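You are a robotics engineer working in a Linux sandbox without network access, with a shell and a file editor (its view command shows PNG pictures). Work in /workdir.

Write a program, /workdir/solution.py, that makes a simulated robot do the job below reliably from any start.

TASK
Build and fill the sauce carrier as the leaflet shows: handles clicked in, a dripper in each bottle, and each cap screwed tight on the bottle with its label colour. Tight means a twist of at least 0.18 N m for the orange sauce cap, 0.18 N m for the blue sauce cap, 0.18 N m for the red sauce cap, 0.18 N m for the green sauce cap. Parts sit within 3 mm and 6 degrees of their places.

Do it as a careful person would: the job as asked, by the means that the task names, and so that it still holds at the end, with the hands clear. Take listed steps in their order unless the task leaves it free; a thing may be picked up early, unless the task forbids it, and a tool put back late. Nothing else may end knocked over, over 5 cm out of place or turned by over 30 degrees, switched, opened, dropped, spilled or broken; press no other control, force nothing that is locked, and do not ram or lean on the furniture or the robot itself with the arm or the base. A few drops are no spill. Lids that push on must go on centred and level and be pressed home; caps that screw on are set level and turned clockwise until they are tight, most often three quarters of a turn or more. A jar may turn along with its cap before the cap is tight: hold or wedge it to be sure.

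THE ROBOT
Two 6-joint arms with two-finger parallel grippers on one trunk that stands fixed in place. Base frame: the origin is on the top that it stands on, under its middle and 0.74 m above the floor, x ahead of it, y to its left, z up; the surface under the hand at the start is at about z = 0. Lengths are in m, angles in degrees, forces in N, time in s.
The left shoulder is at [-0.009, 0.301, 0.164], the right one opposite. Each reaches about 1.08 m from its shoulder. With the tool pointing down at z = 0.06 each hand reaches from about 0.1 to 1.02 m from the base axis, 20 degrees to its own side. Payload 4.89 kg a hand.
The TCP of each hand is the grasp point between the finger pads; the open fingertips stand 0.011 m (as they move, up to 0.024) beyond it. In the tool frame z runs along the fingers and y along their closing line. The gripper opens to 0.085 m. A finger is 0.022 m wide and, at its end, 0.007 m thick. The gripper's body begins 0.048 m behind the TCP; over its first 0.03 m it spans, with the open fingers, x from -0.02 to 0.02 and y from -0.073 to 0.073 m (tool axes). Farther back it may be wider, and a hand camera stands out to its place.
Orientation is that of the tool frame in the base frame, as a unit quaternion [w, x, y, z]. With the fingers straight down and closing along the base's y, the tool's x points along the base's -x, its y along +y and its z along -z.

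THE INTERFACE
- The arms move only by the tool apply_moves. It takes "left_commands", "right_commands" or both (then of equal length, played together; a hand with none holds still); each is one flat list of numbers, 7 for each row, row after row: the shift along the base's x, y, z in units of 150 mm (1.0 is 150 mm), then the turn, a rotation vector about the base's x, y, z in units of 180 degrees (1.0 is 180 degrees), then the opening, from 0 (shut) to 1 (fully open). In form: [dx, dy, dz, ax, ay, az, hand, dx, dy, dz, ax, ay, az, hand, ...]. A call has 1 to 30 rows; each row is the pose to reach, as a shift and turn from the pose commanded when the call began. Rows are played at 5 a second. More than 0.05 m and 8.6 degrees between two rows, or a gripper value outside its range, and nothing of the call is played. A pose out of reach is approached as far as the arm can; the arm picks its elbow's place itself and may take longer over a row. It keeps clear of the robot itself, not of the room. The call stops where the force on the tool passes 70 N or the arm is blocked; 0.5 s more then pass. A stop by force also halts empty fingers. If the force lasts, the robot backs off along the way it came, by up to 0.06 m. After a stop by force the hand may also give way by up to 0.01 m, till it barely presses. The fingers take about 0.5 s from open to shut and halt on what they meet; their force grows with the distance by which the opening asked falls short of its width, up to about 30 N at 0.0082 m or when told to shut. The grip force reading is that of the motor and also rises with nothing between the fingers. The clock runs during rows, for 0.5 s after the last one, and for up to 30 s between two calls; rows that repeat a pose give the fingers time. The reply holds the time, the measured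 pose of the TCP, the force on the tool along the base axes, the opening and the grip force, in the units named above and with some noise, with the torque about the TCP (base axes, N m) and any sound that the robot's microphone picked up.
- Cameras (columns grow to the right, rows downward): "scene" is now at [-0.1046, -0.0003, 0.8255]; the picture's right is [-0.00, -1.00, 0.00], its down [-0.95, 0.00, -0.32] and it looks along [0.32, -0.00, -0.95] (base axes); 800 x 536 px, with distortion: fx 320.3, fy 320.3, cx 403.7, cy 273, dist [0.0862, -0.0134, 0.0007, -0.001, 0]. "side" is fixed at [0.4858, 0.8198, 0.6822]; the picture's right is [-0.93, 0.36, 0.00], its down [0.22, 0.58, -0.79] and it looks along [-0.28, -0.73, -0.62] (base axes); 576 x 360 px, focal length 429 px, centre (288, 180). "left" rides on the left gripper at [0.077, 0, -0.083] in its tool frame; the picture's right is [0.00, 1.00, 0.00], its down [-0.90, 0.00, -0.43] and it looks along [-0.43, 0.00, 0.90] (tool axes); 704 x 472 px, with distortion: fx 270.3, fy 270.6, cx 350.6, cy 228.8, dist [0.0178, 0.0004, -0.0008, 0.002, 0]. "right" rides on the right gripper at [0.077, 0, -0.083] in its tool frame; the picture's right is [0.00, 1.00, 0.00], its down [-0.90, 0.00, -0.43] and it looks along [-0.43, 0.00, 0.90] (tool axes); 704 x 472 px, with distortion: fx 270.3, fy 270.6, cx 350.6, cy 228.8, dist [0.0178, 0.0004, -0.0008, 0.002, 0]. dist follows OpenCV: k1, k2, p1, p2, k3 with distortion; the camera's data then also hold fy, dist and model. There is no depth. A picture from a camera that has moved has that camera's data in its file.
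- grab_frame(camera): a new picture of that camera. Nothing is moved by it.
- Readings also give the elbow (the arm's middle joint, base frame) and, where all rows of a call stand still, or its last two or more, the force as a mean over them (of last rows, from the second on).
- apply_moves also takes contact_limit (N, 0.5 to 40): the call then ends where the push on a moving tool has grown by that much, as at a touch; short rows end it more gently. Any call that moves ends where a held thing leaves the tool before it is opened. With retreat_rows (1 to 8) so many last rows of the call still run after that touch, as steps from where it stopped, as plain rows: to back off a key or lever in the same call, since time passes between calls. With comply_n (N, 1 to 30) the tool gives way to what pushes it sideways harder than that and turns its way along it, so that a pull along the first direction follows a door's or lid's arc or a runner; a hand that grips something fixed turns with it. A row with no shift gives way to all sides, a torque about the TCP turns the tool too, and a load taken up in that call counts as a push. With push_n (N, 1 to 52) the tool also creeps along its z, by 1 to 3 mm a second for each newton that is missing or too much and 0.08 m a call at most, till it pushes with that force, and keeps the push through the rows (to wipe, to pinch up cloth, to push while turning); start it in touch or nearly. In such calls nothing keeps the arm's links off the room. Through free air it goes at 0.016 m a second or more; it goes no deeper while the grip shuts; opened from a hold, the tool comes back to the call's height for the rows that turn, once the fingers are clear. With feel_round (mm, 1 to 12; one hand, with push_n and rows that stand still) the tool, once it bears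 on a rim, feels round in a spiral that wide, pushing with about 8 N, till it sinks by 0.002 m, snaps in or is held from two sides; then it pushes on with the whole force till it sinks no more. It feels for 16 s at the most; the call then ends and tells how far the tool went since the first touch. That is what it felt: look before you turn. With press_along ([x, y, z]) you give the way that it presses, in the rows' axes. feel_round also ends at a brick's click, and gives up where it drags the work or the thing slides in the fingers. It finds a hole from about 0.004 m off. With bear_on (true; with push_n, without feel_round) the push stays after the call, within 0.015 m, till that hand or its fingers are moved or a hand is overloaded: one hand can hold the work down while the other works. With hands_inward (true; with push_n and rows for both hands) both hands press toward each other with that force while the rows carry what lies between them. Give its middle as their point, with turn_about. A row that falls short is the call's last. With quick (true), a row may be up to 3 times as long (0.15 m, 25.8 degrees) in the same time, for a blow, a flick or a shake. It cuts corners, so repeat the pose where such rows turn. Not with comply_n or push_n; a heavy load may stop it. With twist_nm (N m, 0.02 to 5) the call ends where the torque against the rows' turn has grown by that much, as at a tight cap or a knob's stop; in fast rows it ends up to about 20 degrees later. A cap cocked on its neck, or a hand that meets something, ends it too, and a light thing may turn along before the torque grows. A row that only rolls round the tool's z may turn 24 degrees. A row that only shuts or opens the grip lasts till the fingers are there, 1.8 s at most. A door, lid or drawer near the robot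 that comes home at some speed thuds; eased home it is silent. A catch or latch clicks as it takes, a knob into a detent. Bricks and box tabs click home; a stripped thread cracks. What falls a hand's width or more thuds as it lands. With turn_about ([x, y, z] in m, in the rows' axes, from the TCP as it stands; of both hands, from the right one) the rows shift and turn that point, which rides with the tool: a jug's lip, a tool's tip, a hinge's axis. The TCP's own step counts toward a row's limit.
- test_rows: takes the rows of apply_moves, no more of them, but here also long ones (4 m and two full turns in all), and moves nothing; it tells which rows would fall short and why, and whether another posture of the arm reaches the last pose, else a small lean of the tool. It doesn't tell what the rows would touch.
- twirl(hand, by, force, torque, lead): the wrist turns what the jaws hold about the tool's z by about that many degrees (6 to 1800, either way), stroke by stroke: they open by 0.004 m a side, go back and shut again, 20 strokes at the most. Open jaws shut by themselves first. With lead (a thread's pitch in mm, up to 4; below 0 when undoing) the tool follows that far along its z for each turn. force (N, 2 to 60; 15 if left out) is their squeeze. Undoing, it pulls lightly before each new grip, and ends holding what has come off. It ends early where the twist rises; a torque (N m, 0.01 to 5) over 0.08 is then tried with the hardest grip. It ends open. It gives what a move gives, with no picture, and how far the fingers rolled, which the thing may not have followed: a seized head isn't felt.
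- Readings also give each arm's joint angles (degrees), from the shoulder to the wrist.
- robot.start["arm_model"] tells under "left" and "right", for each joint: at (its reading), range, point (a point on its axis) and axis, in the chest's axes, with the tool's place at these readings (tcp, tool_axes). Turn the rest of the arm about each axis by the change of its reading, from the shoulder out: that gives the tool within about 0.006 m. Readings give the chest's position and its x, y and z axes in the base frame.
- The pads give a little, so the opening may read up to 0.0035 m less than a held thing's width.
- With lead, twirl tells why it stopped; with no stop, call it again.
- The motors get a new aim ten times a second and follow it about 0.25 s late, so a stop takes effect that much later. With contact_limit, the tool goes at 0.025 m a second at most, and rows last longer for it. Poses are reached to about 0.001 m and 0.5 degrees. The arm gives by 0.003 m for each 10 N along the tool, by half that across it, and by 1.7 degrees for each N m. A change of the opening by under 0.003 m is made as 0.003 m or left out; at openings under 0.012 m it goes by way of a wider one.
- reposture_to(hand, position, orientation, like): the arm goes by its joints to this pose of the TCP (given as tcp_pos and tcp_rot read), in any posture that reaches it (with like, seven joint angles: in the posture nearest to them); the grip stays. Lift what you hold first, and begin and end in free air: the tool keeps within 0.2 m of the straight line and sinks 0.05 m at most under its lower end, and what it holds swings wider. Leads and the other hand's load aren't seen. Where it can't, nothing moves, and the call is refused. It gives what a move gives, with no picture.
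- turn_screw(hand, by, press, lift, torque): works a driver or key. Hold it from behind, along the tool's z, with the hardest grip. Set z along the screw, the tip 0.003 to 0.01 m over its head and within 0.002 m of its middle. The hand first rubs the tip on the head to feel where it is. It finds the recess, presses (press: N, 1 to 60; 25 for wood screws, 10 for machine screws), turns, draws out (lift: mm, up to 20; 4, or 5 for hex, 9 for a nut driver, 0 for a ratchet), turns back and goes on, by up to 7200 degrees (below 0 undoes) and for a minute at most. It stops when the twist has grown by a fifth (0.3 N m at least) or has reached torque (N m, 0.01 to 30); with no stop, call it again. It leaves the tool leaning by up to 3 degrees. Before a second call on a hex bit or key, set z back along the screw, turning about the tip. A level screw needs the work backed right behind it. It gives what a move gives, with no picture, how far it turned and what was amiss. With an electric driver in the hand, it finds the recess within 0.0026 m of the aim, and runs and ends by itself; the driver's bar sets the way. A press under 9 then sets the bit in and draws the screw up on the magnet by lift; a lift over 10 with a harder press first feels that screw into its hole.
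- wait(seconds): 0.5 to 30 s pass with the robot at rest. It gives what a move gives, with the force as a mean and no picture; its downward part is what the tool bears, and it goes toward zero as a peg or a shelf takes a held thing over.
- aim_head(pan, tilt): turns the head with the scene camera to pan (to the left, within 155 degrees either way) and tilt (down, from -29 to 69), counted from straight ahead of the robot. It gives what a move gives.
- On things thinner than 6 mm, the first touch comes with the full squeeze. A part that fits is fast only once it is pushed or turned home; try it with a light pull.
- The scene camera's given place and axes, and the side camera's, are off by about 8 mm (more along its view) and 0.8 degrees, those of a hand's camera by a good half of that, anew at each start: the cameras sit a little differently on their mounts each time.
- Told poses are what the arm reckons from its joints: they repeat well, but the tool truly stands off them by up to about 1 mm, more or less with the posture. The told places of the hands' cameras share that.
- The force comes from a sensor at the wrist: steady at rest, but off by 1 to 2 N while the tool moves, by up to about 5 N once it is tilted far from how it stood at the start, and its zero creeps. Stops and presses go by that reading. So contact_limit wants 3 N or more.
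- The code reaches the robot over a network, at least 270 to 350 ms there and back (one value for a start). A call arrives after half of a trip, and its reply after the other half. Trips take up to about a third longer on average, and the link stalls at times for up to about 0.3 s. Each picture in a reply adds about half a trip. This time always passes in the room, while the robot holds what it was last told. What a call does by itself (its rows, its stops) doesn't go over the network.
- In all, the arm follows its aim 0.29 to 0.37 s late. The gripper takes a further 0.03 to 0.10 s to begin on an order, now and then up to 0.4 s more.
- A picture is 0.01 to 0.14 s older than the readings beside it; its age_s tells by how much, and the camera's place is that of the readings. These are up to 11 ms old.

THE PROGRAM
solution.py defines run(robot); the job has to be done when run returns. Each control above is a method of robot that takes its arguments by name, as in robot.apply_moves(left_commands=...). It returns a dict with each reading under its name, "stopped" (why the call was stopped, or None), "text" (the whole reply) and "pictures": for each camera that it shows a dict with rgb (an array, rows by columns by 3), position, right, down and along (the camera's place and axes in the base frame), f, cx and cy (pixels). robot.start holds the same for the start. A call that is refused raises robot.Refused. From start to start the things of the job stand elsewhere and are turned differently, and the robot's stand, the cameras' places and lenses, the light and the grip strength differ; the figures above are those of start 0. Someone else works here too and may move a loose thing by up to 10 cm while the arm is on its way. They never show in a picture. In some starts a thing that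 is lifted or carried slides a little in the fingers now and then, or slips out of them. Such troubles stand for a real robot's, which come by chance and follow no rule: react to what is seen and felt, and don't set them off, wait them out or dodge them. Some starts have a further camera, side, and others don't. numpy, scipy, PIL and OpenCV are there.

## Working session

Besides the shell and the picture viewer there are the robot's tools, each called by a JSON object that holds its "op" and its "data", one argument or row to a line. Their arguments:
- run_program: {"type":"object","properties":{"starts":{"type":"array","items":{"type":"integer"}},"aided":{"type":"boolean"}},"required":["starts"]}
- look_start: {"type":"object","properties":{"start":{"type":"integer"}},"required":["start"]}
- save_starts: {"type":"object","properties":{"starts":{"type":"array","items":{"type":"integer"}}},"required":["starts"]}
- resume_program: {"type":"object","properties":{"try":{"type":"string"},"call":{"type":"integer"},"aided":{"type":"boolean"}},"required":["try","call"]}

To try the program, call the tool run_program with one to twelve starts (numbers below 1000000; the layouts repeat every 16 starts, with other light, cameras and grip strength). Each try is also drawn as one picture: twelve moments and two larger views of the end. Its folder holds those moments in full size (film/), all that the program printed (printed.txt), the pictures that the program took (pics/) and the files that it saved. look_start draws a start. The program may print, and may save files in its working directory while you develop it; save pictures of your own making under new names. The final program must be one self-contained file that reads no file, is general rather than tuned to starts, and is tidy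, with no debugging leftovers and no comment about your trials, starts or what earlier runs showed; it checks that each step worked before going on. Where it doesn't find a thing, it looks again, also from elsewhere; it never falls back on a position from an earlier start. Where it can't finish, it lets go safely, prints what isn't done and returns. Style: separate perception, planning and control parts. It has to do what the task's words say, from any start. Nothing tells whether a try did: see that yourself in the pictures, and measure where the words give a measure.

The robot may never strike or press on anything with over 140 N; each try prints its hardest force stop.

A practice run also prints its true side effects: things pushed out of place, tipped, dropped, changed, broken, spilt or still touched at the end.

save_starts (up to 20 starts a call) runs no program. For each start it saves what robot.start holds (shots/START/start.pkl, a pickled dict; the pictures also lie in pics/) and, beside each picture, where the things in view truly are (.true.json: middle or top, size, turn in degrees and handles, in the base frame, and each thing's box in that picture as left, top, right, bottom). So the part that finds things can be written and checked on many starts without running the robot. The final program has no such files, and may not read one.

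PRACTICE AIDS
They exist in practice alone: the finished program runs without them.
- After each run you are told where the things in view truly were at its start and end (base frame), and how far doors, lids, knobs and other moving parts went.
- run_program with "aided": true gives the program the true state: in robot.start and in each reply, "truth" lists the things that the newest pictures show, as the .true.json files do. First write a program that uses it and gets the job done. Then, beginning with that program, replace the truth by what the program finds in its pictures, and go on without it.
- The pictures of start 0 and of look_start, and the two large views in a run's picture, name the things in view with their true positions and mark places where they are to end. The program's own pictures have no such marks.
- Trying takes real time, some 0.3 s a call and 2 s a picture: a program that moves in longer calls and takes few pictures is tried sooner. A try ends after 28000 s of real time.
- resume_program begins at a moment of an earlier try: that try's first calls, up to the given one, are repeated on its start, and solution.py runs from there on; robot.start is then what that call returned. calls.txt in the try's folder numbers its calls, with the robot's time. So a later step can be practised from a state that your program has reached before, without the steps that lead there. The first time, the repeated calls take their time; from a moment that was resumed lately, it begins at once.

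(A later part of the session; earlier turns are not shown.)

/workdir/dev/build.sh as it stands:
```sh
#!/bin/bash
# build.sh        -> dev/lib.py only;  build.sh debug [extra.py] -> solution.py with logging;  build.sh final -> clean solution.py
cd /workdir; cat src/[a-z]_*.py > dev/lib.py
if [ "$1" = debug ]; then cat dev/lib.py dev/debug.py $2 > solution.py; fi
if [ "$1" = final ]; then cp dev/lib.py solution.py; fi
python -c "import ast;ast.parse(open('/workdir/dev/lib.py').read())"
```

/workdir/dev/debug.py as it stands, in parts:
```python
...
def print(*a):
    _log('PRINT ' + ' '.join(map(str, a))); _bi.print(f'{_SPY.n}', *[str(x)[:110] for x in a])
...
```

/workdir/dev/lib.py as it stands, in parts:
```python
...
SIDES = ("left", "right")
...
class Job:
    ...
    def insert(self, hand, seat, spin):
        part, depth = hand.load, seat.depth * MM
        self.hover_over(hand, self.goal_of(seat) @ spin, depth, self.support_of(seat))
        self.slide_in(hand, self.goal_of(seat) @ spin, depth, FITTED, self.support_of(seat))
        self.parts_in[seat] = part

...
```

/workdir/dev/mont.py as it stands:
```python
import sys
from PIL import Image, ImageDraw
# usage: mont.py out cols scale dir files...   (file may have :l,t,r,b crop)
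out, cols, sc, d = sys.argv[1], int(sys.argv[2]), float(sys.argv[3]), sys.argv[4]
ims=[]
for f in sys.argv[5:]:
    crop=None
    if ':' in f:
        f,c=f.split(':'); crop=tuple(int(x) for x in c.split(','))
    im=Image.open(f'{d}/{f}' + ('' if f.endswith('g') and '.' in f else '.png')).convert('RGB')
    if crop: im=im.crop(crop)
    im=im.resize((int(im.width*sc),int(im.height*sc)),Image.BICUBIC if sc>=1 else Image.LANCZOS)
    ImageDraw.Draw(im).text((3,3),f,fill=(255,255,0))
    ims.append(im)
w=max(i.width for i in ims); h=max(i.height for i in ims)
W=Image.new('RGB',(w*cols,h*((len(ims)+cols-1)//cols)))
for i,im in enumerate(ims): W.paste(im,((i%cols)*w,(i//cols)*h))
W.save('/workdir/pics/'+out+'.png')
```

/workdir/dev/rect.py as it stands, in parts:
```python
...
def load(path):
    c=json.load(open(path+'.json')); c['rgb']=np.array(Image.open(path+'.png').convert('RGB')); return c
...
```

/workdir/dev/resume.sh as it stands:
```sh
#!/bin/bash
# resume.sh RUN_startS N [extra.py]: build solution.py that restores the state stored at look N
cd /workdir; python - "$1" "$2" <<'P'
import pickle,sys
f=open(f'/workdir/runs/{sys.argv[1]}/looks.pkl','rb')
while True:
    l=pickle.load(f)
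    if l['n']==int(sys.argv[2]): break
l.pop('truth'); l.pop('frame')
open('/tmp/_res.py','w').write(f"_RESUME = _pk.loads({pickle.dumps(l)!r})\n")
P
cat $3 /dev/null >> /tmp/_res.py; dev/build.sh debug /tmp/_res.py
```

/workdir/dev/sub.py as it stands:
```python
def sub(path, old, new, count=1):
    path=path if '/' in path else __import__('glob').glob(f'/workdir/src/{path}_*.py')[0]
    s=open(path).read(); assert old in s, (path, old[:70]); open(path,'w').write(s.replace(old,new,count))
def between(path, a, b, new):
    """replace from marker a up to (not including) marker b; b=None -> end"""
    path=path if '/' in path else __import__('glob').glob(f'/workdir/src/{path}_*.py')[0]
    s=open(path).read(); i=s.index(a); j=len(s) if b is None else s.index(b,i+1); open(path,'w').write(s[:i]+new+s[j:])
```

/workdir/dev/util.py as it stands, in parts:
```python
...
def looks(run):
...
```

{"op": "run_program", "data": {
  "starts": [1,3,5,7,8,10,11,13,14,15,2,12],
  "aided": true
}}

```text
start 1: the program ran to its end; ended at 394 s after 195 calls; force stops 0; side effects: none; picture: runs/016_start1/film.png
truly, at the start (base frame, m): sauce carrier base middle [0.343, 0.135, 0.036], turned -131.0 degrees; notched side slat middle [0.455, 0.45, 0.032], turned -90.0 degrees; notched side slat middle [0.397, 0.45, 0.032], turned -90.0 degrees; divider middle [0.335, 0.538, 0.032], turned -90.0 degrees; divider middle [0.335, 0.45, 0.032], turned -90.0 degrees; divider middle [0.335, 0.362, 0.032], turned -90.0 degrees; comeback sauce bottle middle [0.3, -0.21, 0.075], turned -90.0 degrees; white dripper middle [0.44, -0.06, 0.015], turned -90.0 degrees; ranch sauce bottle middle [0.44, -0.21, 0.075], turned -90.0 degrees; white dripper middle [0.37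, -0.06, 0.015], turned -90.0 degrees; hot pepper sauce bottle middle [0.218, -0.157, 0.075], turned -117.0 degrees; white dripper middle [0.3, -0.06, 0.015], turned -90.0 degrees; green tomato sauce bottle middle [0.37, -0.21, 0.075], turned -90.0 degrees; white dripper middle [0.23, -0.06, 0.015], turned -90.0 degrees; wire carrier handle middle [0.255, 0.51, 0.041], turned 0.0 degrees; wire carrier handle middle [0.255, 0.39, 0.041], turned 0.0 degrees
truly, at the end (base frame, m): sauce carrier base middle [0.343, 0.135, 0.036], turned -131.0 degrees; notched side slat middle [0.454, 0.451, 0.032], turned -90.0 degrees; notched side slat middle [0.321, 0.156, 0.04], turned -131.0 degrees; divider middle [0.334, 0.538, 0.032], turned -90.0 degrees; divider middle [0.334, 0.45, 0.032], turned -90.0 degrees; divider middle [0.334, 0.362, 0.032], turned -90.0 degrees; comeback sauce bottle middle [0.3, -0.21, 0.075], turned -90.0 degrees; white dripper middle [0.44, -0.06, 0.015], turned -90.0 degrees; ranch sauce bottle middle [0.44, -0.21, 0.075], turned -90.0 degrees; white dripper middle [0.37, -0.06, 0.015], turned -90.0 degrees; hot pepper sauce bottle middle [0.218, -0.157, 0.075], turned -117.0 degrees; white dripper middle [0.3, -0.06, 0.015], turned -90.0 degrees; green tomato sauce bottle middle [0.37, -0.21, 0.075], turned -90.0 degrees; white dripper middle [0.23, -0.06, 0.015], turned -90.0 degrees; wire carrier handle middle [0.254, 0.511, 0.041], turned 0.0 degrees; wire carrier handle middle [0.254, 0.391, 0.041], turned 0.0 degrees
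80 Setback: the base is not where it should be.
106 Setback: the base is not where it should be.
152 Setback: the base is not where it should be.
182 Setback: the base is not where it should be.
195 Stopped, because the base is not where it should be. Not done: slat, divider, divider, divider, orange bottle,
calls 195 sim 394 cpu 52

start 3: the program ran to its end; ended at 1241 s after 612 calls; force stops 0; side effects: none; picture: runs/016_start3/film.png
truly, at the start (base frame, m): sauce carrier base middle [0.332, 0.142, 0.036], turned -84.0 degrees; notched side slat middle [0.455, 0.45, 0.032], turned -90.0 degrees; notched side slat middle [0.397, 0.45, 0.032], turned -90.0 degrees; divider middle [0.335, 0.538, 0.032], turned -90.0 degrees; divider middle [0.335, 0.45, 0.032], turned -90.0 degrees; divider middle [0.335, 0.362, 0.032], turned -90.0 degrees; comeback sauce bottle middle [0.3, -0.21, 0.075], turned -90.0 degrees; white dripper middle [0.44, -0.06, 0.015], turned -90.0 degrees; ranch sauce bottle middle [0.44, -0.21, 0.075], turned -90.0 degrees; white dripper middle [0.37, -0.06, 0.015], turned -90.0 degrees; hot pepper sauce bottle middle [0.091, -0.132, 0.071], turned 27.0 degrees; white dripper middle [0.3, -0.06, 0.015], turned -90.0 degrees; green tomato sauce bottle middle [0.37, -0.21, 0.075], turned -90.0 degrees; white dripper middle [0.23, -0.06, 0.015], turned -90.0 degrees; wire carrier handle middle [0.255, 0.51, 0.041], turned 0.0 degrees; wire carrier handle middle [0.255, 0.39, 0.041], turned 0.0 degrees
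truly, at the end (base frame, m): sauce carrier base middle [0.333, 0.143, 0.036], turned -84.0 degrees; notched side slat middle [0.364, 0.147, 0.04], turned -84.0 degrees; notched side slat middle [0.303, 0.14, 0.04], turned -84.0 degrees; divider middle [0.34, 0.087, 0.04], turned -174.0 degrees; divider middle [0.327, 0.2, 0.04], turned -174.0 degrees; divider middle [0.333, 0.144, 0.04], turned -174.0 degrees; comeback sauce bottle middle [0.321, 0.231, 0.083], turned -3.0 degrees; white dripper middle [0.342, 0.057, 0.156], turned -86.0 degrees; ranch sauce bottle middle [0.33, 0.172, 0.083], turned -69.0 degrees; white dripper middle [0.336, 0.117, 0.16], turned -122.0 degrees; hot pepper sauce bottle middle [0.335, 0.114, 0.083], turned 63.0 degrees; white dripper middle [0.321, 0.23, 0.156], turned 0.0 degrees; green tomato sauce bottle middle [0.342, 0.057, 0.083], turned -69.0 degrees; white dripper middle [0.33, 0.172, 0.156], turned -56.0 degrees; wire carrier handle middle [0.255, 0.51, 0.041], turned 0.0 degrees; wire carrier handle middle [0.255, 0.39, 0.041], turned 0.0 degrees
112 Setback: the base is not where it should be.
536 Setback: the left arm fell short of its aim.
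560 Setback: the left arm fell short of its aim.
588 Setback: the left arm fell short of its aim.
612 Setback: the left arm fell short of its aim.
612 Stopped, because the left arm fell short of its aim. Not done: orange cap, blue cap, red cap, green cap, handl
calls 612 sim 1241 cpu 94

start 5: the program ran to its end; ended at 411 s after 213 calls; force stops 0; side effects: carrier slat1 is still touched; picture: runs/016_start5/film.png
truly, at the start (base frame, m): sauce carrier base middle [0.32, 0.119, 0.036], turned -20.0 degrees; notched side slat middle [0.455, 0.45, 0.032], turned -90.0 degrees; notched side slat middle [0.397, 0.45, 0.032], turned -90.0 degrees; divider middle [0.335, 0.538, 0.032], turned -90.0 degrees; divider middle [0.335, 0.45, 0.032], turned -90.0 degrees; divider middle [0.335, 0.362, 0.032], turned -90.0 degrees; comeback sauce bottle middle [0.3, -0.21, 0.075], turned -90.0 degrees; white dripper middle [0.44, -0.06, 0.015], turned -90.0 degrees; ranch sauce bottle middle [0.44, -0.21, 0.075], turned -90.0 degrees; white dripper middle [0.37, -0.06, 0.015], turned -90.0 degrees; hot pepper sauce bottle middle [0.095, -0.091, 0.071], turned 65.0 degrees; white dripper middle [0.3, -0.06, 0.015], turned -90.0 degrees; green tomato sauce bottle middle [0.37, -0.21, 0.075], turned -90.0 degrees; white dripper middle [0.23, -0.06, 0.015], turned -90.0 degrees; wire carrier handle middle [0.255, 0.51, 0.041], turned 0.0 degrees; wire carrier handle middle [0.255, 0.39, 0.041], turned 0.0 degrees
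truly, at the end (base frame, m): sauce carrier base middle [0.321, 0.118, 0.036], turned -20.0 degrees; notched side slat middle [0.455, 0.45, 0.032], turned -90.0 degrees; notched side slat middle [0.398, 0.447, 0.067], turned -90.0 degrees; divider middle [0.335, 0.538, 0.032], turned -90.0 degrees; divider middle [0.335, 0.45, 0.032], turned -90.0 degrees; divider middle [0.335, 0.363, 0.032], turned -90.0 degrees; comeback sauce bottle middle [0.3, -0.21, 0.075], turned -90.0 degrees; white dripper middle [0.44, -0.06, 0.015], turned -90.0 degrees; ranch sauce bottle middle [0.44, -0.21, 0.075], turned -90.0 degrees; white dripper middle [0.37, -0.06, 0.015], turned -90.0 degrees; hot pepper sauce bottle middle [0.095, -0.091, 0.071], turned 65.0 degrees; white dripper middle [0.3, -0.06, 0.015], turned -90.0 degrees; green tomato sauce bottle middle [0.37, -0.21, 0.075], turned -90.0 degrees; white dripper middle [0.23, -0.06, 0.015], turned -90.0 degrees; wire carrier handle middle [0.255, 0.511, 0.041], turned 0.0 degrees; wire carrier handle middle [0.255, 0.391, 0.041], turned 0.0 degrees
52 Setback: the slat slipped out of the fingers.
140 Setback: the slat does not go down into its place.
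213 Stopped, because the slat does not go down into its place. Not done: slat, slat, divider, divider, divider, or
calls 213 sim 411 cpu 60

start 7: the program ran to its end; ended at 361 s after 159 calls; force stops 0; side effects: none; picture: runs/016_start7/film.png
truly, at the start (base frame, m): sauce carrier base middle [0.312, 0.162, 0.036], turned -180.0 degrees; notched side slat middle [0.455, 0.45, 0.032], turned -90.0 degrees; notched side slat middle [0.397, 0.45, 0.032], turned -90.0 degrees; divider middle [0.335, 0.538, 0.032], turned -90.0 degrees; divider middle [0.335, 0.45, 0.032], turned -90.0 degrees; divider middle [0.335, 0.362, 0.032], turned -90.0 degrees; comeback sauce bottle middle [0.3, -0.21, 0.075], turned -90.0 degrees; white dripper middle [0.44, -0.06, 0.015], turned -90.0 degrees; ranch sauce bottle middle [0.44, -0.21, 0.075], turned -90.0 degrees; white dripper middle [0.37, -0.06, 0.015], turned -90.0 degrees; hot pepper sauce bottle middle [0.045, -0.095, 0.071], turned 179.0 degrees; white dripper middle [0.3, -0.06, 0.015], turned -90.0 degrees; green tomato sauce bottle middle [0.37, -0.21, 0.075], turned -90.0 degrees; white dripper middle [0.23, -0.06, 0.015], turned -90.0 degrees; wire carrier handle middle [0.255, 0.51, 0.041], turned 0.0 degrees; wire carrier handle middle [0.255, 0.39, 0.041], turned 0.0 degrees
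truly, at the end (base frame, m): sauce carrier base middle [0.312, 0.162, 0.036], turned -180.0 degrees; notched side slat middle [0.455, 0.451, 0.032], turned -90.0 degrees; notched side slat middle [0.312, 0.193, 0.04], turned -180.0 degrees; divider middle [0.335, 0.538, 0.032], turned -90.0 degrees; divider middle [0.335, 0.45, 0.032], turned -90.0 degrees; divider middle [0.335, 0.362, 0.032], turned -90.0 degrees; comeback sauce bottle middle [0.3, -0.21, 0.075], turned -90.0 degrees; white dripper middle [0.44, -0.06, 0.015], turned -90.0 degrees; ranch sauce bottle middle [0.44, -0.21, 0.075], turned -90.0 degrees; white dripper middle [0.37, -0.06, 0.015], turned -90.0 degrees; hot pepper sauce bottle middle [0.045, -0.095, 0.071], turned 179.0 degrees; white dripper middle [0.3, -0.06, 0.015], turned -90.0 degrees; green tomato sauce bottle middle [0.37, -0.21, 0.075], turned -90.0 degrees; white dripper middle [0.23, -0.06, 0.015], turned -90.0 degrees; wire carrier handle middle [0.255, 0.51, 0.041], turned 0.0 degrees; wire carrier handle middle [0.255, 0.39, 0.041], turned 0.0 degrees
63 Setback: the base is not where it should be.
89 Setback: the base is not where it should be.
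115 Setback: the base is not where it should be.
145 Setback: the base is not where it should be.
159 Stopped, because the base is not where it should be. Not done: slat, divider, divider, divider, orange bottle,
calls 159 sim 361 cpu 66

start 8: the program ran to its end; ended at 1291 s after 663 calls; force stops 0; side effects: none; picture: runs/016_start8/film.png
truly, at the start (base frame, m): sauce carrier base middle [0.348, 0.253, 0.036], turned -131.0 degrees; notched side slat middle [0.455, 0.55, 0.032], turned -90.0 degrees; notched side slat middle [0.397, 0.55, 0.032], turned -90.0 degrees; divider middle [0.335, 0.638, 0.032], turned -90.0 degrees; divider middle [0.335, 0.55, 0.032], turned -90.0 degrees; divider middle [0.335, 0.462, 0.032], turned -90.0 degrees; comeback sauce bottle middle [0.3, -0.11, 0.075], turned -90.0 degrees; white dripper middle [0.44, 0.04, 0.015], turned -90.0 degrees; ranch sauce bottle middle [0.44, -0.11, 0.075], turned -90.0 degrees; white dripper middle [0.37, 0.04, 0.015], turned -90.0 degrees; hot pepper sauce bottle middle [0.149, -0.14, 0.071], turned -116.0 degrees; white dripper middle [0.3, 0.04, 0.015], turned -90.0 degrees; green tomato sauce bottle middle [0.37, -0.11, 0.075], turned -90.0 degrees; white dripper middle [0.23, 0.04, 0.015], turned -90.0 degrees; wire carrier handle middle [0.255, 0.61, 0.041], turned 0.0 degrees; wire carrier handle middle [0.255, 0.49, 0.041], turned 0.0 degrees
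truly, at the end (base frame, m): sauce carrier base middle [0.35, 0.253, 0.036], turned -132.0 degrees; notched side slat middle [0.372, 0.233, 0.04], turned -132.0 degrees; notched side slat middle [0.327, 0.274, 0.04], turned -132.0 degrees; divider middle [0.312, 0.211, 0.04], turned 138.0 degrees; divider middle [0.388, 0.295, 0.04], turned 138.0 degrees; divider middle [0.35, 0.253, 0.04], turned 138.0 degrees; comeback sauce bottle middle [0.406, 0.322, 0.083], turned -4.0 degrees; white dripper middle [0.372, 0.275, 0.16], turned -60.0 degrees; ranch sauce bottle middle [0.369, 0.276, 0.083], turned -57.0 degrees; hot pepper sauce bottle middle [0.332, 0.232, 0.083], turned -53.0 degrees; white dripper middle [0.335, 0.232, 0.16], turned -50.0 degrees; green tomato sauce bottle middle [0.292, 0.189, 0.083], turned -57.0 degrees; white dripper middle [0.292, 0.189, 0.156], turned -56.0 degrees; wire carrier handle middle [0.255, 0.61, 0.041], turned 0.0 degrees; wire carrier handle middle [0.255, 0.49, 0.041], turned 0.0 degrees; orange sauce cap middle [0.406, 0.322, 0.155], turned 132.0 degrees
336 Setback: the dripper does not go down into its place.
476 Setback: the dripper does not go down into its place.
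590 Setback: the left arm fell short of its aim.
615 Setback: the left arm fell short of its aim.
639 Setback: the left arm fell short of its aim.
663 Setback: the left arm fell short of its aim.
663 Stopped, because the left arm fell short of its aim. Not done: orange cap, blue cap, red cap, green cap, handl
calls 663 sim 1291 cpu 78

start 10: the program ran to its end; ended at 594 s after 318 calls; force stops 0; side effects: none; picture: runs/016_start10/film.png
truly, at the start (base frame, m): sauce carrier base middle [0.333, 0.497, 0.036], turned -111.0 degrees; notched side slat middle [0.405, 0.8, 0.032], turned -90.0 degrees; notched side slat middle [0.347, 0.8, 0.032], turned -90.0 degrees; divider middle [0.285, 0.888, 0.032], turned -90.0 degrees; divider middle [0.285, 0.8, 0.032], turned -90.0 degrees; divider middle [0.285, 0.712, 0.032], turned -90.0 degrees; comeback sauce bottle middle [0.25, 0.14, 0.075], turned -90.0 degrees; white dripper middle [0.39, 0.29, 0.015], turned -90.0 degrees; ranch sauce bottle middle [0.39, 0.14, 0.075], turned -90.0 degrees; white dripper middle [0.32, 0.29, 0.015], turned -90.0 degrees; hot pepper sauce bottle middle [0.079, 0.103, 0.071], turned -165.0 degrees; white dripper middle [0.25, 0.29, 0.015], turned -90.0 degrees; green tomato sauce bottle middle [0.32, 0.14, 0.075], turned -90.0 degrees; white dripper middle [0.18, 0.29, 0.015], turned -90.0 degrees; wire carrier handle middle [0.205, 0.86, 0.041], turned 0.0 degrees; wire carrier handle middle [0.205, 0.74, 0.041], turned 0.0 degrees
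truly, at the end (base frame, m): sauce carrier base middle [0.334, 0.496, 0.036], turned -111.0 degrees; notched side slat middle [0.362, 0.485, 0.04], turned -111.0 degrees; notched side slat middle [0.305, 0.507, 0.04], turned -111.0 degrees; divider middle [0.286, 0.889, 0.032], turned -90.0 degrees; divider middle [0.355, 0.549, 0.04], turned 159.0 degrees; divider middle [0.334, 0.495, 0.04], turned 159.0 degrees; comeback sauce bottle middle [0.25, 0.14, 0.075], turned -90.0 degrees; white dripper middle [0.39, 0.29, 0.015], turned -90.0 degrees; ranch sauce bottle middle [0.39, 0.14, 0.075], turned -90.0 degrees; white dripper middle [0.32, 0.29, 0.015], turned -90.0 degrees; hot pepper sauce bottle middle [0.079, 0.103, 0.071], turned -165.0 degrees; white dripper middle [0.25, 0.29, 0.015], turned -90.0 degrees; green tomato sauce bottle middle [0.32, 0.14, 0.075], turned -90.0 degrees; white dripper middle [0.18, 0.29, 0.015], turned -90.0 degrees; wire carrier handle middle [0.205, 0.86, 0.041], turned 0.0 degrees; wire carrier handle middle [0.205, 0.74, 0.041], turned 0.0 degrees
157 Setback: the divider does not go down into its place.
223 Setback: the base is not where it should be.
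252 Setback: the base is not where it should be.
278 Setback: the base is not where it should be.
304 Setback: the base is not where it should be.
318 Stopped, because the base is not where it should be. Not done: divider, orange bottle, blue bottle, red bottle
calls 318 sim 594 cpu 48

start 11: the program ran to its end; ended at 271 s after 75 calls; force stops 0; side effects: none; picture: runs/016_start11/film.png
truly, at the start (base frame, m): sauce carrier base middle [0.332, 0.155, 0.036], turned -91.0 degrees; notched side slat middle [0.455, 0.45, 0.032], turned -90.0 degrees; notched side slat middle [0.397, 0.45, 0.032], turned -90.0 degrees; divider middle [0.335, 0.538, 0.032], turned -90.0 degrees; divider middle [0.335, 0.45, 0.032], turned -90.0 degrees; divider middle [0.335, 0.362, 0.032], turned -90.0 degrees; comeback sauce bottle middle [0.3, -0.21, 0.075], turned -90.0 degrees; white dripper middle [0.44, -0.06, 0.015], turned -90.0 degrees; ranch sauce bottle middle [0.44, -0.21, 0.075], turned -90.0 degrees; white dripper middle [0.37, -0.06, 0.015], turned -90.0 degrees; hot pepper sauce bottle middle [0.084, -0.145, 0.071], turned -16.0 degrees; white dripper middle [0.3, -0.06, 0.015], turned -90.0 degrees; green tomato sauce bottle middle [0.37, -0.21, 0.075], turned -90.0 degrees; white dripper middle [0.23, -0.06, 0.015], turned -90.0 degrees; wire carrier handle middle [0.255, 0.51, 0.041], turned 0.0 degrees; wire carrier handle middle [0.255, 0.39, 0.041], turned 0.0 degrees
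truly, at the end (base frame, m): sauce carrier base middle [0.332, 0.155, 0.036], turned -91.0 degrees; notched side slat middle [0.455, 0.45, 0.032], turned -90.0 degrees; notched side slat middle [0.397, 0.45, 0.032], turned -90.0 degrees; divider middle [0.335, 0.538, 0.032], turned -90.0 degrees; divider middle [0.335, 0.45, 0.032], turned -90.0 degrees; divider middle [0.335, 0.362, 0.032], turned -90.0 degrees; comeback sauce bottle middle [0.3, -0.21, 0.075], turned -90.0 degrees; white dripper middle [0.44, -0.06, 0.015], turned -90.0 degrees; ranch sauce bottle middle [0.44, -0.21, 0.075], turned -90.0 degrees; white dripper middle [0.37, -0.06, 0.015], turned -90.0 degrees; hot pepper sauce bottle middle [0.084, -0.145, 0.071], turned -16.0 degrees; white dripper middle [0.3, -0.06, 0.015], turned -90.0 degrees; green tomato sauce bottle middle [0.37, -0.21, 0.075], turned -90.0 degrees; white dripper middle [0.23, -0.06, 0.015], turned -90.0 degrees; wire carrier handle middle [0.255, 0.51, 0.041], turned 0.0 degrees; wire carrier handle middle [0.255, 0.39, 0.041], turned 0.0 degrees
75 Stopped, because can't find: dripper. Not done: slat, slat, divider, divider, divider, orange bottle, blue bot
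calls 75 sim 270 cpu 85

start 13: the program ran to its end; ended at 652 s after 382 calls; force stops 0; side effects: carrier slat0 is still touched; picture: runs/016_start13/film.png
truly, at the start (base frame, m): sauce carrier base middle [0.316, 0.139, 0.036], turned 163.0 degrees; notched side slat middle [0.455, 0.45, 0.032], turned -90.0 degrees; notched side slat middle [0.397, 0.45, 0.032], turned -90.0 degrees; divider middle [0.335, 0.538, 0.032], turned -90.0 degrees; divider middle [0.335, 0.45, 0.032], turned -90.0 degrees; divider middle [0.335, 0.362, 0.032], turned -90.0 degrees; comeback sauce bottle middle [0.3, -0.21, 0.075], turned -90.0 degrees; white dripper middle [0.44, -0.06, 0.015], turned -90.0 degrees; ranch sauce bottle middle [0.44, -0.21, 0.075], turned -90.0 degrees; white dripper middle [0.37, -0.06, 0.015], turned -90.0 degrees; hot pepper sauce bottle middle [0.12, -0.088, 0.071], turned 171.0 degrees; white dripper middle [0.3, -0.06, 0.015], turned -90.0 degrees; green tomato sauce bottle middle [0.37, -0.21, 0.075], turned -90.0 degrees; white dripper middle [0.23, -0.06, 0.015], turned -90.0 degrees; wire carrier handle middle [0.255, 0.51, 0.041], turned 0.0 degrees; wire carrier handle middle [0.255, 0.39, 0.041], turned 0.0 degrees
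truly, at the end (base frame, m): sauce carrier base middle [0.316, 0.139, 0.036], turned 163.0 degrees; notched side slat middle [0.457, 0.446, 0.066], turned -90.0 degrees; notched side slat middle [0.326, 0.168, 0.04], turned -17.0 degrees; divider middle [0.336, 0.538, 0.032], turned -90.0 degrees; divider middle [0.336, 0.45, 0.032], turned -90.0 degrees; divider middle [0.336, 0.362, 0.032], turned -90.0 degrees; comeback sauce bottle middle [0.3, -0.21, 0.075], turned -90.0 degrees; white dripper middle [0.44, -0.06, 0.015], turned -90.0 degrees; ranch sauce bottle middle [0.44, -0.21, 0.075], turned -90.0 degrees; white dripper middle [0.37, -0.06, 0.015], turned -90.0 degrees; hot pepper sauce bottle middle [0.12, -0.088, 0.071], turned 171.0 degrees; white dripper middle [0.3, -0.06, 0.015], turned -90.0 degrees; green tomato sauce bottle middle [0.37, -0.21, 0.075], turned -90.0 degrees; white dripper middle [0.23, -0.06, 0.015], turned -90.0 degrees; wire carrier handle middle [0.256, 0.51, 0.041], turned 0.0 degrees; wire carrier handle middle [0.256, 0.39, 0.041], turned 0.0 degrees
121 Setback: the slat does not go down into its place.
165 Setback: the base is not where it should be.
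229 Setback: the base is not where it should be.
287 Setback: the slat slipped out of the fingers.
301 Setback: the base is not where it should be.
382 Stopped, because the slat does not go down into its place. Not done: slat, divider, divider, divider, orange b
calls 382 sim 652 cpu 66

start 14: the program ran to its end; ended at 1609 s after 853 calls; force stops 0; side effects: none; picture: runs/016_start14/film.png
truly, at the start (base frame, m): sauce carrier base middle [0.319, 0.186, 0.036], turned -156.0 degrees; notched side slat middle [0.455, 0.45, 0.032], turned -90.0 degrees; notched side slat middle [0.397, 0.45, 0.032], turned -90.0 degrees; divider middle [0.335, 0.538, 0.032], turned -90.0 degrees; divider middle [0.335, 0.45, 0.032], turned -90.0 degrees; divider middle [0.335, 0.362, 0.032], turned -90.0 degrees; comeback sauce bottle middle [0.3, -0.21, 0.075], turned -90.0 degrees; white dripper middle [0.44, -0.06, 0.015], turned -90.0 degrees; ranch sauce bottle middle [0.44, -0.21, 0.075], turned -90.0 degrees; white dripper middle [0.37, -0.06, 0.015], turned -90.0 degrees; hot pepper sauce bottle middle [0.22, -0.143, 0.075], turned -131.0 degrees; white dripper middle [0.3, -0.06, 0.015], turned -90.0 degrees; green tomato sauce bottle middle [0.37, -0.21, 0.075], turned -90.0 degrees; white dripper middle [0.23, -0.06, 0.015], turned -90.0 degrees; wire carrier handle middle [0.255, 0.51, 0.041], turned 0.0 degrees; wire carrier handle middle [0.255, 0.39, 0.041], turned 0.0 degrees
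truly, at the end (base frame, m): sauce carrier base middle [0.321, 0.187, 0.036], turned -157.0 degrees; notched side slat middle [0.332, 0.158, 0.04], turned -156.0 degrees; notched side slat middle [0.309, 0.215, 0.04], turned -157.0 degrees; divider middle [0.269, 0.164, 0.04], turned 113.0 degrees; divider middle [0.373, 0.21, 0.04], turned -67.0 degrees; divider middle [0.32, 0.187, 0.04], turned -67.0 degrees; comeback sauce bottle middle [0.399, 0.226, 0.083], turned -5.0 degrees; white dripper middle [0.347, 0.198, 0.156], turned -50.0 degrees; ranch sauce bottle middle [0.347, 0.199, 0.083], turned -52.0 degrees; white dripper middle [0.399, 0.225, 0.156], turned -3.0 degrees; hot pepper sauce bottle middle [0.295, 0.174, 0.083], turned -93.0 degrees; white dripper middle [0.245, 0.154, 0.16], turned -76.0 degrees; green tomato sauce bottle middle [0.242, 0.153, 0.083], turned -66.0 degrees; white dripper middle [0.298, 0.173, 0.16], turned -27.0 degrees; wire carrier handle middle [0.255, 0.51, 0.041], turned 0.0 degrees; wire carrier handle middle [0.255, 0.39, 0.041], turned 0.0 degrees
286 Setback: the dripper does not go down into its place.
438 Setback: the dripper does not go down into its place.
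553 Setback: the dripper does not go down into its place.
657 Setback: the dripper does not go down into its place.
775 Setback: the left arm fell short of its aim.
800 Setback: the left arm fell short of its aim.
825 Setback: the left arm fell short of its aim.
853 Setback: the left arm fell short of its aim.
853 Stopped, because the left arm fell short of its aim. Not done: orange cap, blue cap, red cap, green cap, handl
calls 853 sim 1609 cpu 84

start 15: the program ran to its end; ended at 762 s after 446 calls; force stops 0; side effects: carrier slat1 is still touched; picture: runs/016_start15/film.png
truly, at the start (base frame, m): sauce carrier base middle [0.306, 0.252, 0.036], turned -24.0 degrees; notched side slat middle [0.455, 0.55, 0.032], turned -90.0 degrees; notched side slat middle [0.397, 0.55, 0.032], turned -90.0 degrees; divider middle [0.335, 0.638, 0.032], turned -90.0 degrees; divider middle [0.335, 0.55, 0.032], turned -90.0 degrees; divider middle [0.335, 0.462, 0.032], turned -90.0 degrees; comeback sauce bottle middle [0.3, -0.11, 0.075], turned -90.0 degrees; white dripper middle [0.44, 0.04, 0.015], turned -90.0 degrees; ranch sauce bottle middle [0.44, -0.11, 0.075], turned -90.0 degrees; white dripper middle [0.37, 0.04, 0.015], turned -90.0 degrees; hot pepper sauce bottle middle [0.06, -0.105, 0.071], turned -103.0 degrees; white dripper middle [0.3, 0.04, 0.015], turned -90.0 degrees; green tomato sauce bottle middle [0.37, -0.11, 0.075], turned -90.0 degrees; white dripper middle [0.23, 0.04, 0.015], turned -90.0 degrees; wire carrier handle middle [0.255, 0.61, 0.041], turned 0.0 degrees; wire carrier handle middle [0.255, 0.49, 0.041], turned 0.0 degrees
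truly, at the end (base frame, m): sauce carrier base middle [0.336, 0.25, 0.036], turned -25.0 degrees; notched side slat middle [0.456, 0.55, 0.032], turned -90.0 degrees; notched side slat middle [0.398, 0.546, 0.073], turned -90.0 degrees; divider middle [0.336, 0.638, 0.032], turned -90.0 degrees; divider middle [0.336, 0.55, 0.032], turned -90.0 degrees; divider middle [0.336, 0.462, 0.032], turned -90.0 degrees; comeback sauce bottle middle [0.3, -0.11, 0.075], turned -90.0 degrees; white dripper middle [0.44, 0.04, 0.015], turned -90.0 degrees; ranch sauce bottle middle [0.44, -0.11, 0.075], turned -90.0 degrees; white dripper middle [0.37, 0.04, 0.015], turned -90.0 degrees; hot pepper sauce bottle middle [0.06, -0.105, 0.071], turned -103.0 degrees; white dripper middle [0.3, 0.04, 0.015], turned -90.0 degrees; green tomato sauce bottle middle [0.37, -0.11, 0.075], turned -90.0 degrees; white dripper middle [0.23, 0.04, 0.015], turned -90.0 degrees; wire carrier handle middle [0.256, 0.61, 0.041], turned 0.0 degrees; wire carrier handle middle [0.256, 0.49, 0.041], turned 0.0 degrees
126 Setback: the slat does not go down into its place.
256 Setback: the slat does not go down into its place.
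371 Setback: the slat does not go down into its place.
446 Stopped, because the slat does not go down into its place. Not done: slat, slat, divider, divider, divider, or
calls 446 sim 762 cpu 62

start 2: the program ran to its end; ended at 16 s after 8 calls; force stops 1, the hardest at 81 N; side effects: none; picture: runs/016_start2/film.png
truly, at the start (base frame, m): sauce carrier base middle [0.309, 0.59, 0.036], turned -91.0 degrees; notched side slat middle [0.405, 0.9, 0.032], turned -90.0 degrees; notched side slat middle [0.347, 0.9, 0.032], turned -90.0 degrees; divider middle [0.285, 0.988, 0.032], turned -90.0 degrees; divider middle [0.285, 0.9, 0.032], turned -90.0 degrees; divider middle [0.285, 0.812, 0.032], turned -90.0 degrees; comeback sauce bottle middle [0.251, 0.24, 0.075], turned -90.0 degrees; white dripper middle [0.391, 0.389, 0.015], turned -90.0 degrees; ranch sauce bottle middle [0.391, 0.239, 0.075], turned -90.0 degrees; white dripper middle [0.321, 0.39, 0.015], turned -90.0 degrees; hot pepper sauce bottle middle [0.039, 0.13, 0.023], turned 169.0 degrees; white dripper middle [0.251, 0.39, 0.015], turned -90.0 degrees; green tomato sauce bottle middle [0.321, 0.24, 0.075], turned -90.0 degrees; white dripper middle [0.181, 0.39, 0.015], turned -90.0 degrees; wire carrier handle middle [0.205, 0.96, 0.041], turned 0.0 degrees; wire carrier handle middle [0.205, 0.84, 0.041], turned 0.0 degrees
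truly, at the end (base frame, m): sauce carrier base middle [0.309, 0.59, 0.036], turned -91.0 degrees; notched side slat middle [0.405, 0.9, 0.032], turned -90.0 degrees; notched side slat middle [0.347, 0.9, 0.032], turned -90.0 degrees; divider middle [0.285, 0.988, 0.032], turned -90.0 degrees; divider middle [0.285, 0.9, 0.032], turned -90.0 degrees; divider middle [0.285, 0.812, 0.032], turned -90.0 degrees; comeback sauce bottle middle [0.251, 0.24, 0.075], turned -90.0 degrees; white dripper middle [0.391, 0.389, 0.015], turned -90.0 degrees; ranch sauce bottle middle [0.391, 0.239, 0.075], turned -90.0 degrees; white dripper middle [0.321, 0.39, 0.015], turned -90.0 degrees; hot pepper sauce bottle middle [0.039, 0.13, 0.023], turned 169.0 degrees; white dripper middle [0.251, 0.39, 0.015], turned -90.0 degrees; green tomato sauce bottle middle [0.321, 0.24, 0.075], turned -90.0 degrees; white dripper middle [0.181, 0.39, 0.015], turned -90.0 degrees; wire carrier handle middle [0.205, 0.96, 0.041], turned 0.0 degrees; wire carrier handle middle [0.205, 0.84, 0.041], turned 0.0 degrees
8 Stopped, because the right arm stopped in row 4 (right hand): the force on the tool passed its limit at 81 N (
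calls 8 sim 15 cpu 5

start 12: the program ran to its end; ended at 351 s after 209 calls; force stops 0; side effects: carrier slat1 is still touched; picture: runs/016_start12/film.png
truly, at the start (base frame, m): sauce carrier base middle [0.331, 0.283, 0.036], turned 178.0 degrees; notched side slat middle [0.455, 0.65, 0.032], turned -90.0 degrees; notched side slat middle [0.397, 0.65, 0.032], turned -90.0 degrees; divider middle [0.335, 0.738, 0.032], turned -90.0 degrees; divider middle [0.335, 0.65, 0.032], turned -90.0 degrees; divider middle [0.335, 0.562, 0.032], turned -90.0 degrees; comeback sauce bottle middle [0.3, -0.01, 0.075], turned -90.0 degrees; white dripper middle [0.44, 0.14, 0.015], turned -90.0 degrees; ranch sauce bottle middle [0.44, -0.01, 0.075], turned -90.0 degrees; white dripper middle [0.37, 0.14, 0.015], turned -90.0 degrees; hot pepper sauce bottle middle [0.126, -0.041, 0.071], turned 172.0 degrees; white dripper middle [0.3, 0.14, 0.015], turned -90.0 degrees; green tomato sauce bottle middle [0.37, -0.01, 0.075], turned -90.0 degrees; white dripper middle [0.23, 0.14, 0.015], turned -90.0 degrees; wire carrier handle middle [0.255, 0.71, 0.041], turned 0.0 degrees; wire carrier handle middle [0.255, 0.59, 0.041], turned 0.0 degrees
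truly, at the end (base frame, m): sauce carrier base middle [0.327, 0.283, 0.036], turned -170.0 degrees; notched side slat middle [0.455, 0.651, 0.032], turned -90.0 degrees; notched side slat middle [0.398, 0.645, 0.071], turned -90.0 degrees; divider middle [0.335, 0.738, 0.032], turned -90.0 degrees; divider middle [0.335, 0.65, 0.032], turned -90.0 degrees; divider middle [0.336, 0.562, 0.032], turned -90.0 degrees; comeback sauce bottle middle [0.3, -0.01, 0.075], turned -90.0 degrees; white dripper middle [0.44, 0.14, 0.015], turned -90.0 degrees; ranch sauce bottle middle [0.44, -0.01, 0.075], turned -90.0 degrees; white dripper middle [0.37, 0.14, 0.015], turned -90.0 degrees; hot pepper sauce bottle middle [0.126, -0.041, 0.071], turned 172.0 degrees; white dripper middle [0.3, 0.14, 0.015], turned -90.0 degrees; green tomato sauce bottle middle [0.37, -0.01, 0.075], turned -90.0 degrees; white dripper middle [0.23, 0.14, 0.015], turned -90.0 degrees; wire carrier handle middle [0.255, 0.71, 0.041], turned 0.0 degrees; wire carrier handle middle [0.255, 0.59, 0.041], turned 0.0 degrees
135 Setback: the slat does not go down into its place.
209 Stopped, because the slat does not go down into its place. Not done: slat, slat, divider, divider, divider, or
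calls 209 sim 350 cpu 34
```

```bash
cd /workdir
cat runs/016_start2/log.txt | cut -c1-260 | grep -v update; python - <<'E'
import pickle
for s in range(16):
    st=pickle.load(open(f'/workdir/shots/{s}/start.pkl','rb')); print(s, st['left_tcp_pos'], st['right_tcp_pos'])
E
```

```text
2 4   mv l n13  p[203.5 776.3 294.3] w85.2 F[ 1.   0.3 -0.4] T[-0.07  0.14  0.01] 
4 8   mv l n15  p[203.8 775.6 342.6] w85.2 F[ 0.8  0.  -0.4] T[-0.01  0.12 -0.01] 
8 15   mv r n4  p[ 493.2 -282.3  272.9] w84.8 F[ 3.3  0.7 -1.6] T[ 0.16 -0.05  0.18] {'stopped': 'stopped in row 4 (right hand): the force on the tool passed its limit at 81 N (the readings are from after the', 'stops so far': '1, the hardest at 81 N', 'stoppe
8 15 PRINT Stopped, because the right arm stopped in row 4 (right hand): the force on the tool passed its limit at 81 N (the readings are from after the stop); the commanded pose is now the measured one. Not done: slat, slat, divider, divider, divider, orange 
0 [0.4744, 0.0238, 0.2881] [0.5516, -0.512, 0.2959]
1 [0.5191, 0.2125, 0.2734] [0.6104, -0.222, 0.3166]
2 [0.2075, 0.9175, 0.2946] [0.5136, -0.2823, 0.2719]
3 [0.5064, 0.2414, 0.2842] [0.5388, -0.154, 0.3238]
4 [0.5609, -0.0088, 0.3414] [0.5719, -0.5381, 0.3323]
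5 [0.5664, 0.226, 0.3014] [0.5417, -0.1496, 0.3462]
6 [0.4349, 0.4595, 0.3083] [0.4728, 0.0319, 0.2914]
7 [0.5076, 0.2386, 0.3401] [0.6003, -0.23, 0.2778]
8 [0.4187, 0.8419, 0.3076] [0.3882, 0.0153, 0.3429]
9 [0.3504, 0.8941, 0.3338] [0.3859, 0.0414, 0.3099]
10 [0.3498, 0.8963, 0.2977] [0.4737, 0.0292, 0.2614]
11 [0.6206, 0.3975, 0.3629] [0.5463, -0.1289, 0.3435]
12 [0.3497, 0.9, 0.2592] [0.4743, 0.007, 0.3381]
13 [0.6255, 0.3115, 0.3494] [0.5254, -0.1959, 0.3323]
14 [0.4846, 0.2835, 0.3561] [0.4663, -0.092, 0.3599]
15 [0.2759, 0.898, 0.2951] [0.5607, -0.0163, 0.3288]
```

```bash
cd /workdir && ls runs/016_start2/film; python dev/mont.py a 2 0.8 runs/016_start2 $(ls runs/016_start2/film | sed -n '1p;12p' | sed 's/^/film\//') ../../shots/2/pics/000_right.png ../../shots/2/pics/000_scene.png
```

```text
00_0s.png
01_0s.png
02_9s.png
03_9s.png
04_9s.png
05_9s.png
06_14s.png
07_14s.png
08_14s.png
09_14s.png
10_16s.png
11_16s.png
```

View /workdir/pics/a.png

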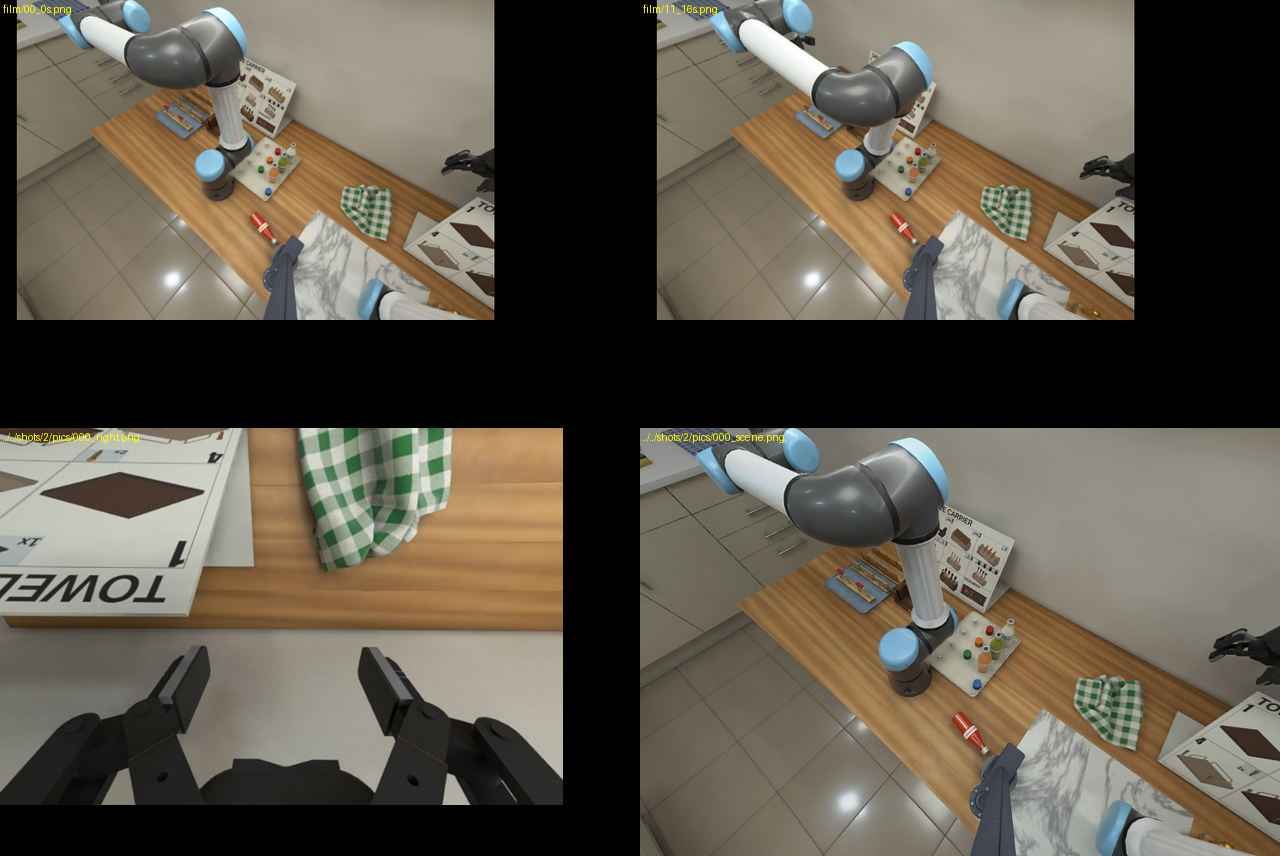

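```bash
cd /workdir && grep "mv r" runs/016_start2/log.txt | cut -c150-; cat > /tmp/a.py <<'E'
import sys; sys.path.insert(0,'/workdir/dev')
from util import *
for s in range(16):
    st=pickle.load(open(f'/workdir/shots/{s}/start.pkl','rb'))
    print(s, *[np.array(st[a+'_joint angles']).round() for a in SIDES], st['right_elbow'])
E
python /tmp/a.py; python dev/mont.py a 2 1 runs/016_start2/pics $(ls runs/016_start2/pics | grep -E "png" | grep -E "side|right")
```

```text
l passed its limit at 81 N (the readings are from after the', 'stops so far': '1, the hardest at 81 N', 'stopped in row 4 (right hand)': 'the force on the tool passed its limit at 81 N (the readings are from after the stop); the commanded pose is n'}
0 [30.  9.  0. 88. 98. 90. 30.] [-26.  -1.   0.  98.  98.  90. -26.] [0.0568, -0.4109, 0.589]
1 [  9.   0.   0. 101. 101.  90.   9.] [ 6. 11.  0. 83. 93. 90.  6.] [0.1371, -0.404, 0.582]
2 [-88.   2.   0.  96.  98.  90. -88.] [  0.  -4.   0. 105. 101.  90.   0.] [0.029, -0.4133, 0.588]
3 [  6.  -3.   0. 102.  99.  90.   6.] [15.  5.  0. 88. 93. 90. 15.] [0.097, -0.4028, 0.587]
4 [29. 21.  0. 65. 86. 90. 29.] [-28.   2.   0.  90.  92.  90. -28.] [0.0779, -0.4209, 0.5892]
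5 [ 7.  5.  0. 92. 96. 90.  7.] [15.  6.  0. 84. 90. 90. 15.] [0.1012, -0.402, 0.587]
6 [-27. -19.   0. 111.  92.  90. -27.] [35. 15.  0. 82. 96. 90. 35.] [0.144, -0.3529, 0.575]
7 [ 6. -4.  0. 95. 91. 90.  6.] [ 6. 10.  0. 90. 99. 90.  6.] [0.1289, -0.4059, 0.5831]
8 [-64.   6.   0.  89.  95.  90. -64.] [39.  5.  0. 85. 90. 90. 39.] [0.0839, -0.392, 0.5871]
9 [-72.   6.   0.  85.  92.  90. -72.] [41.  8.  0. 87. 95. 90. 41.] [0.0991, -0.377, 0.585]
10 [-73.   7.   0.  90.  97.  90. -73.] [ 35.  15.   0.  85. 100.  90.  35.] [0.147, -0.3509, 0.574]
11 [-12.   7.   0.  80.  87.  90. -12.] [17.  8.  0. 82. 90. 90. 17.] [0.1139, -0.3961, 0.5851]
12 [-73.   8.   0.  94. 102.  90. -73.] [33. 12.  0. 78. 90. 90. 33.] [0.1301, -0.3671, 0.5799]
13 [-3.  9.  0. 80. 89. 90. -3.] [11.  1.  0. 91. 92. 90. 11.] [0.0651, -0.412, 0.5892]
14 [ 0. -9.  0. 97. 88. 90.  0.] [24.  2.  0. 86. 88. 90. 24.] [0.0691, -0.408, 0.5891]
15 [-80.   2.   0.  95.  98.  90. -80.] [27. 19.  0. 71. 90. 90. 27.] [0.1789, -0.3519, 0.5661]
```

```bash
cd /workdir && for k in base slat divider bottle dripper cap; do echo "== $k"; for s in 1 3 5 7 8 10 12 13 14 15; do echo -n "$s: "; grep "closeup" runs/016_start$s/log.txt | grep " $k " | sed -E 's/^([0-9]+) .*closeup (T|F).* sup([0-9.]+).*/\1\2\3/' | sed 's/T0/:/;s/F0/F/' | tr '\n' ' '; echo; done | grep -v ": $"; done
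```

```text
== base
1: 56:.81 80F.54 106F.67 152F.68 182F.57 
3: 28:.83 48:.73 68:.65 91:.73 112F.61 164:.68 188:.80 212:.75 233:.76 257:.72 
5: 65:.75 
7: 46:.87 63F.76 89F.60 115F.78 145F.78 
8: 33:.83 50:.84 73:.79 92:.78 113:.76 136:.78 155:.74 175:.72 191:.78 
10: 39:.85 60:.83 82:.67 183:.75 200:.75 223F.60 252F.54 278F.50 304F.58 
12: 24:.70 35:.70 48:.84 
13: 43:.86 145:.87 165F.63 229F.50 301F.67 
14: 27:.82 43:.84 59:.71 83:.69 105:.73 124:.75 146:.78 162:.78 182:.80 
15: 26:.76 37:.76 54:.84 182:.87 290:.82 
== slat
1: 48:.64 68:.64 94:.63 141:.63 170:.63 
3: 20:.77 36:.71 
5: 47:.67 57:.65 
7: 34:.72 54:.71 77:.69 107:.73 133:.72 
8: 21:.73 42:.68 
10: 29:.75 48:.71 
12: 38:.73 
13: 35:.77 133:.77 153:.79 220:.78 283:.74 292:.76 
14: 19:.70 35:.70 
15: 42:.79 172:.81 282:.79 
== divider
3: 60:.76 80:.67 100:.64 152:.64 
8: 65:.75 84:.72 104:.73 
10: 70:.78 171:.77 192:.74 212:.69 240:.70 270:.74 296:.72 
14: 51:.75 71:.69 93:.77 
== bottle
3: 176:.63 200:.72 224:.72 245:.56 302:.75 323:.79 414:.78 433:.77 487:.70 
8: 125:.67 148:.76 167:.75 183:.65 213:.77 232:.88 250:.77 360:.76 393:.78 500:.78 549:.75 
14: 116:.66 135:.71 154:.66 174:.65 206:.80 313:.78 336:.84 351:.73 462:.76 579:.73 677:.74 699:.78 739:.82 
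== dripper
3: 290:.73 314:.68 376:.51 402:.86 425:.74 
8: 201:.66 224:.62 239:.70 348:.70 381:.65 492:.71 
14: 194:.65 302:.70 324:.63 343:.65 450:.65 567:.69 669:.65 691:.69 
== cap
3: 479:.83 510:.73 538:.76 562:.77 590:.77 
8: 541:.87 568:.77 592:.77 617:.80 641:.79 
14: 727:.84 753:.78 777:.79 802:.82 827:.82 
```

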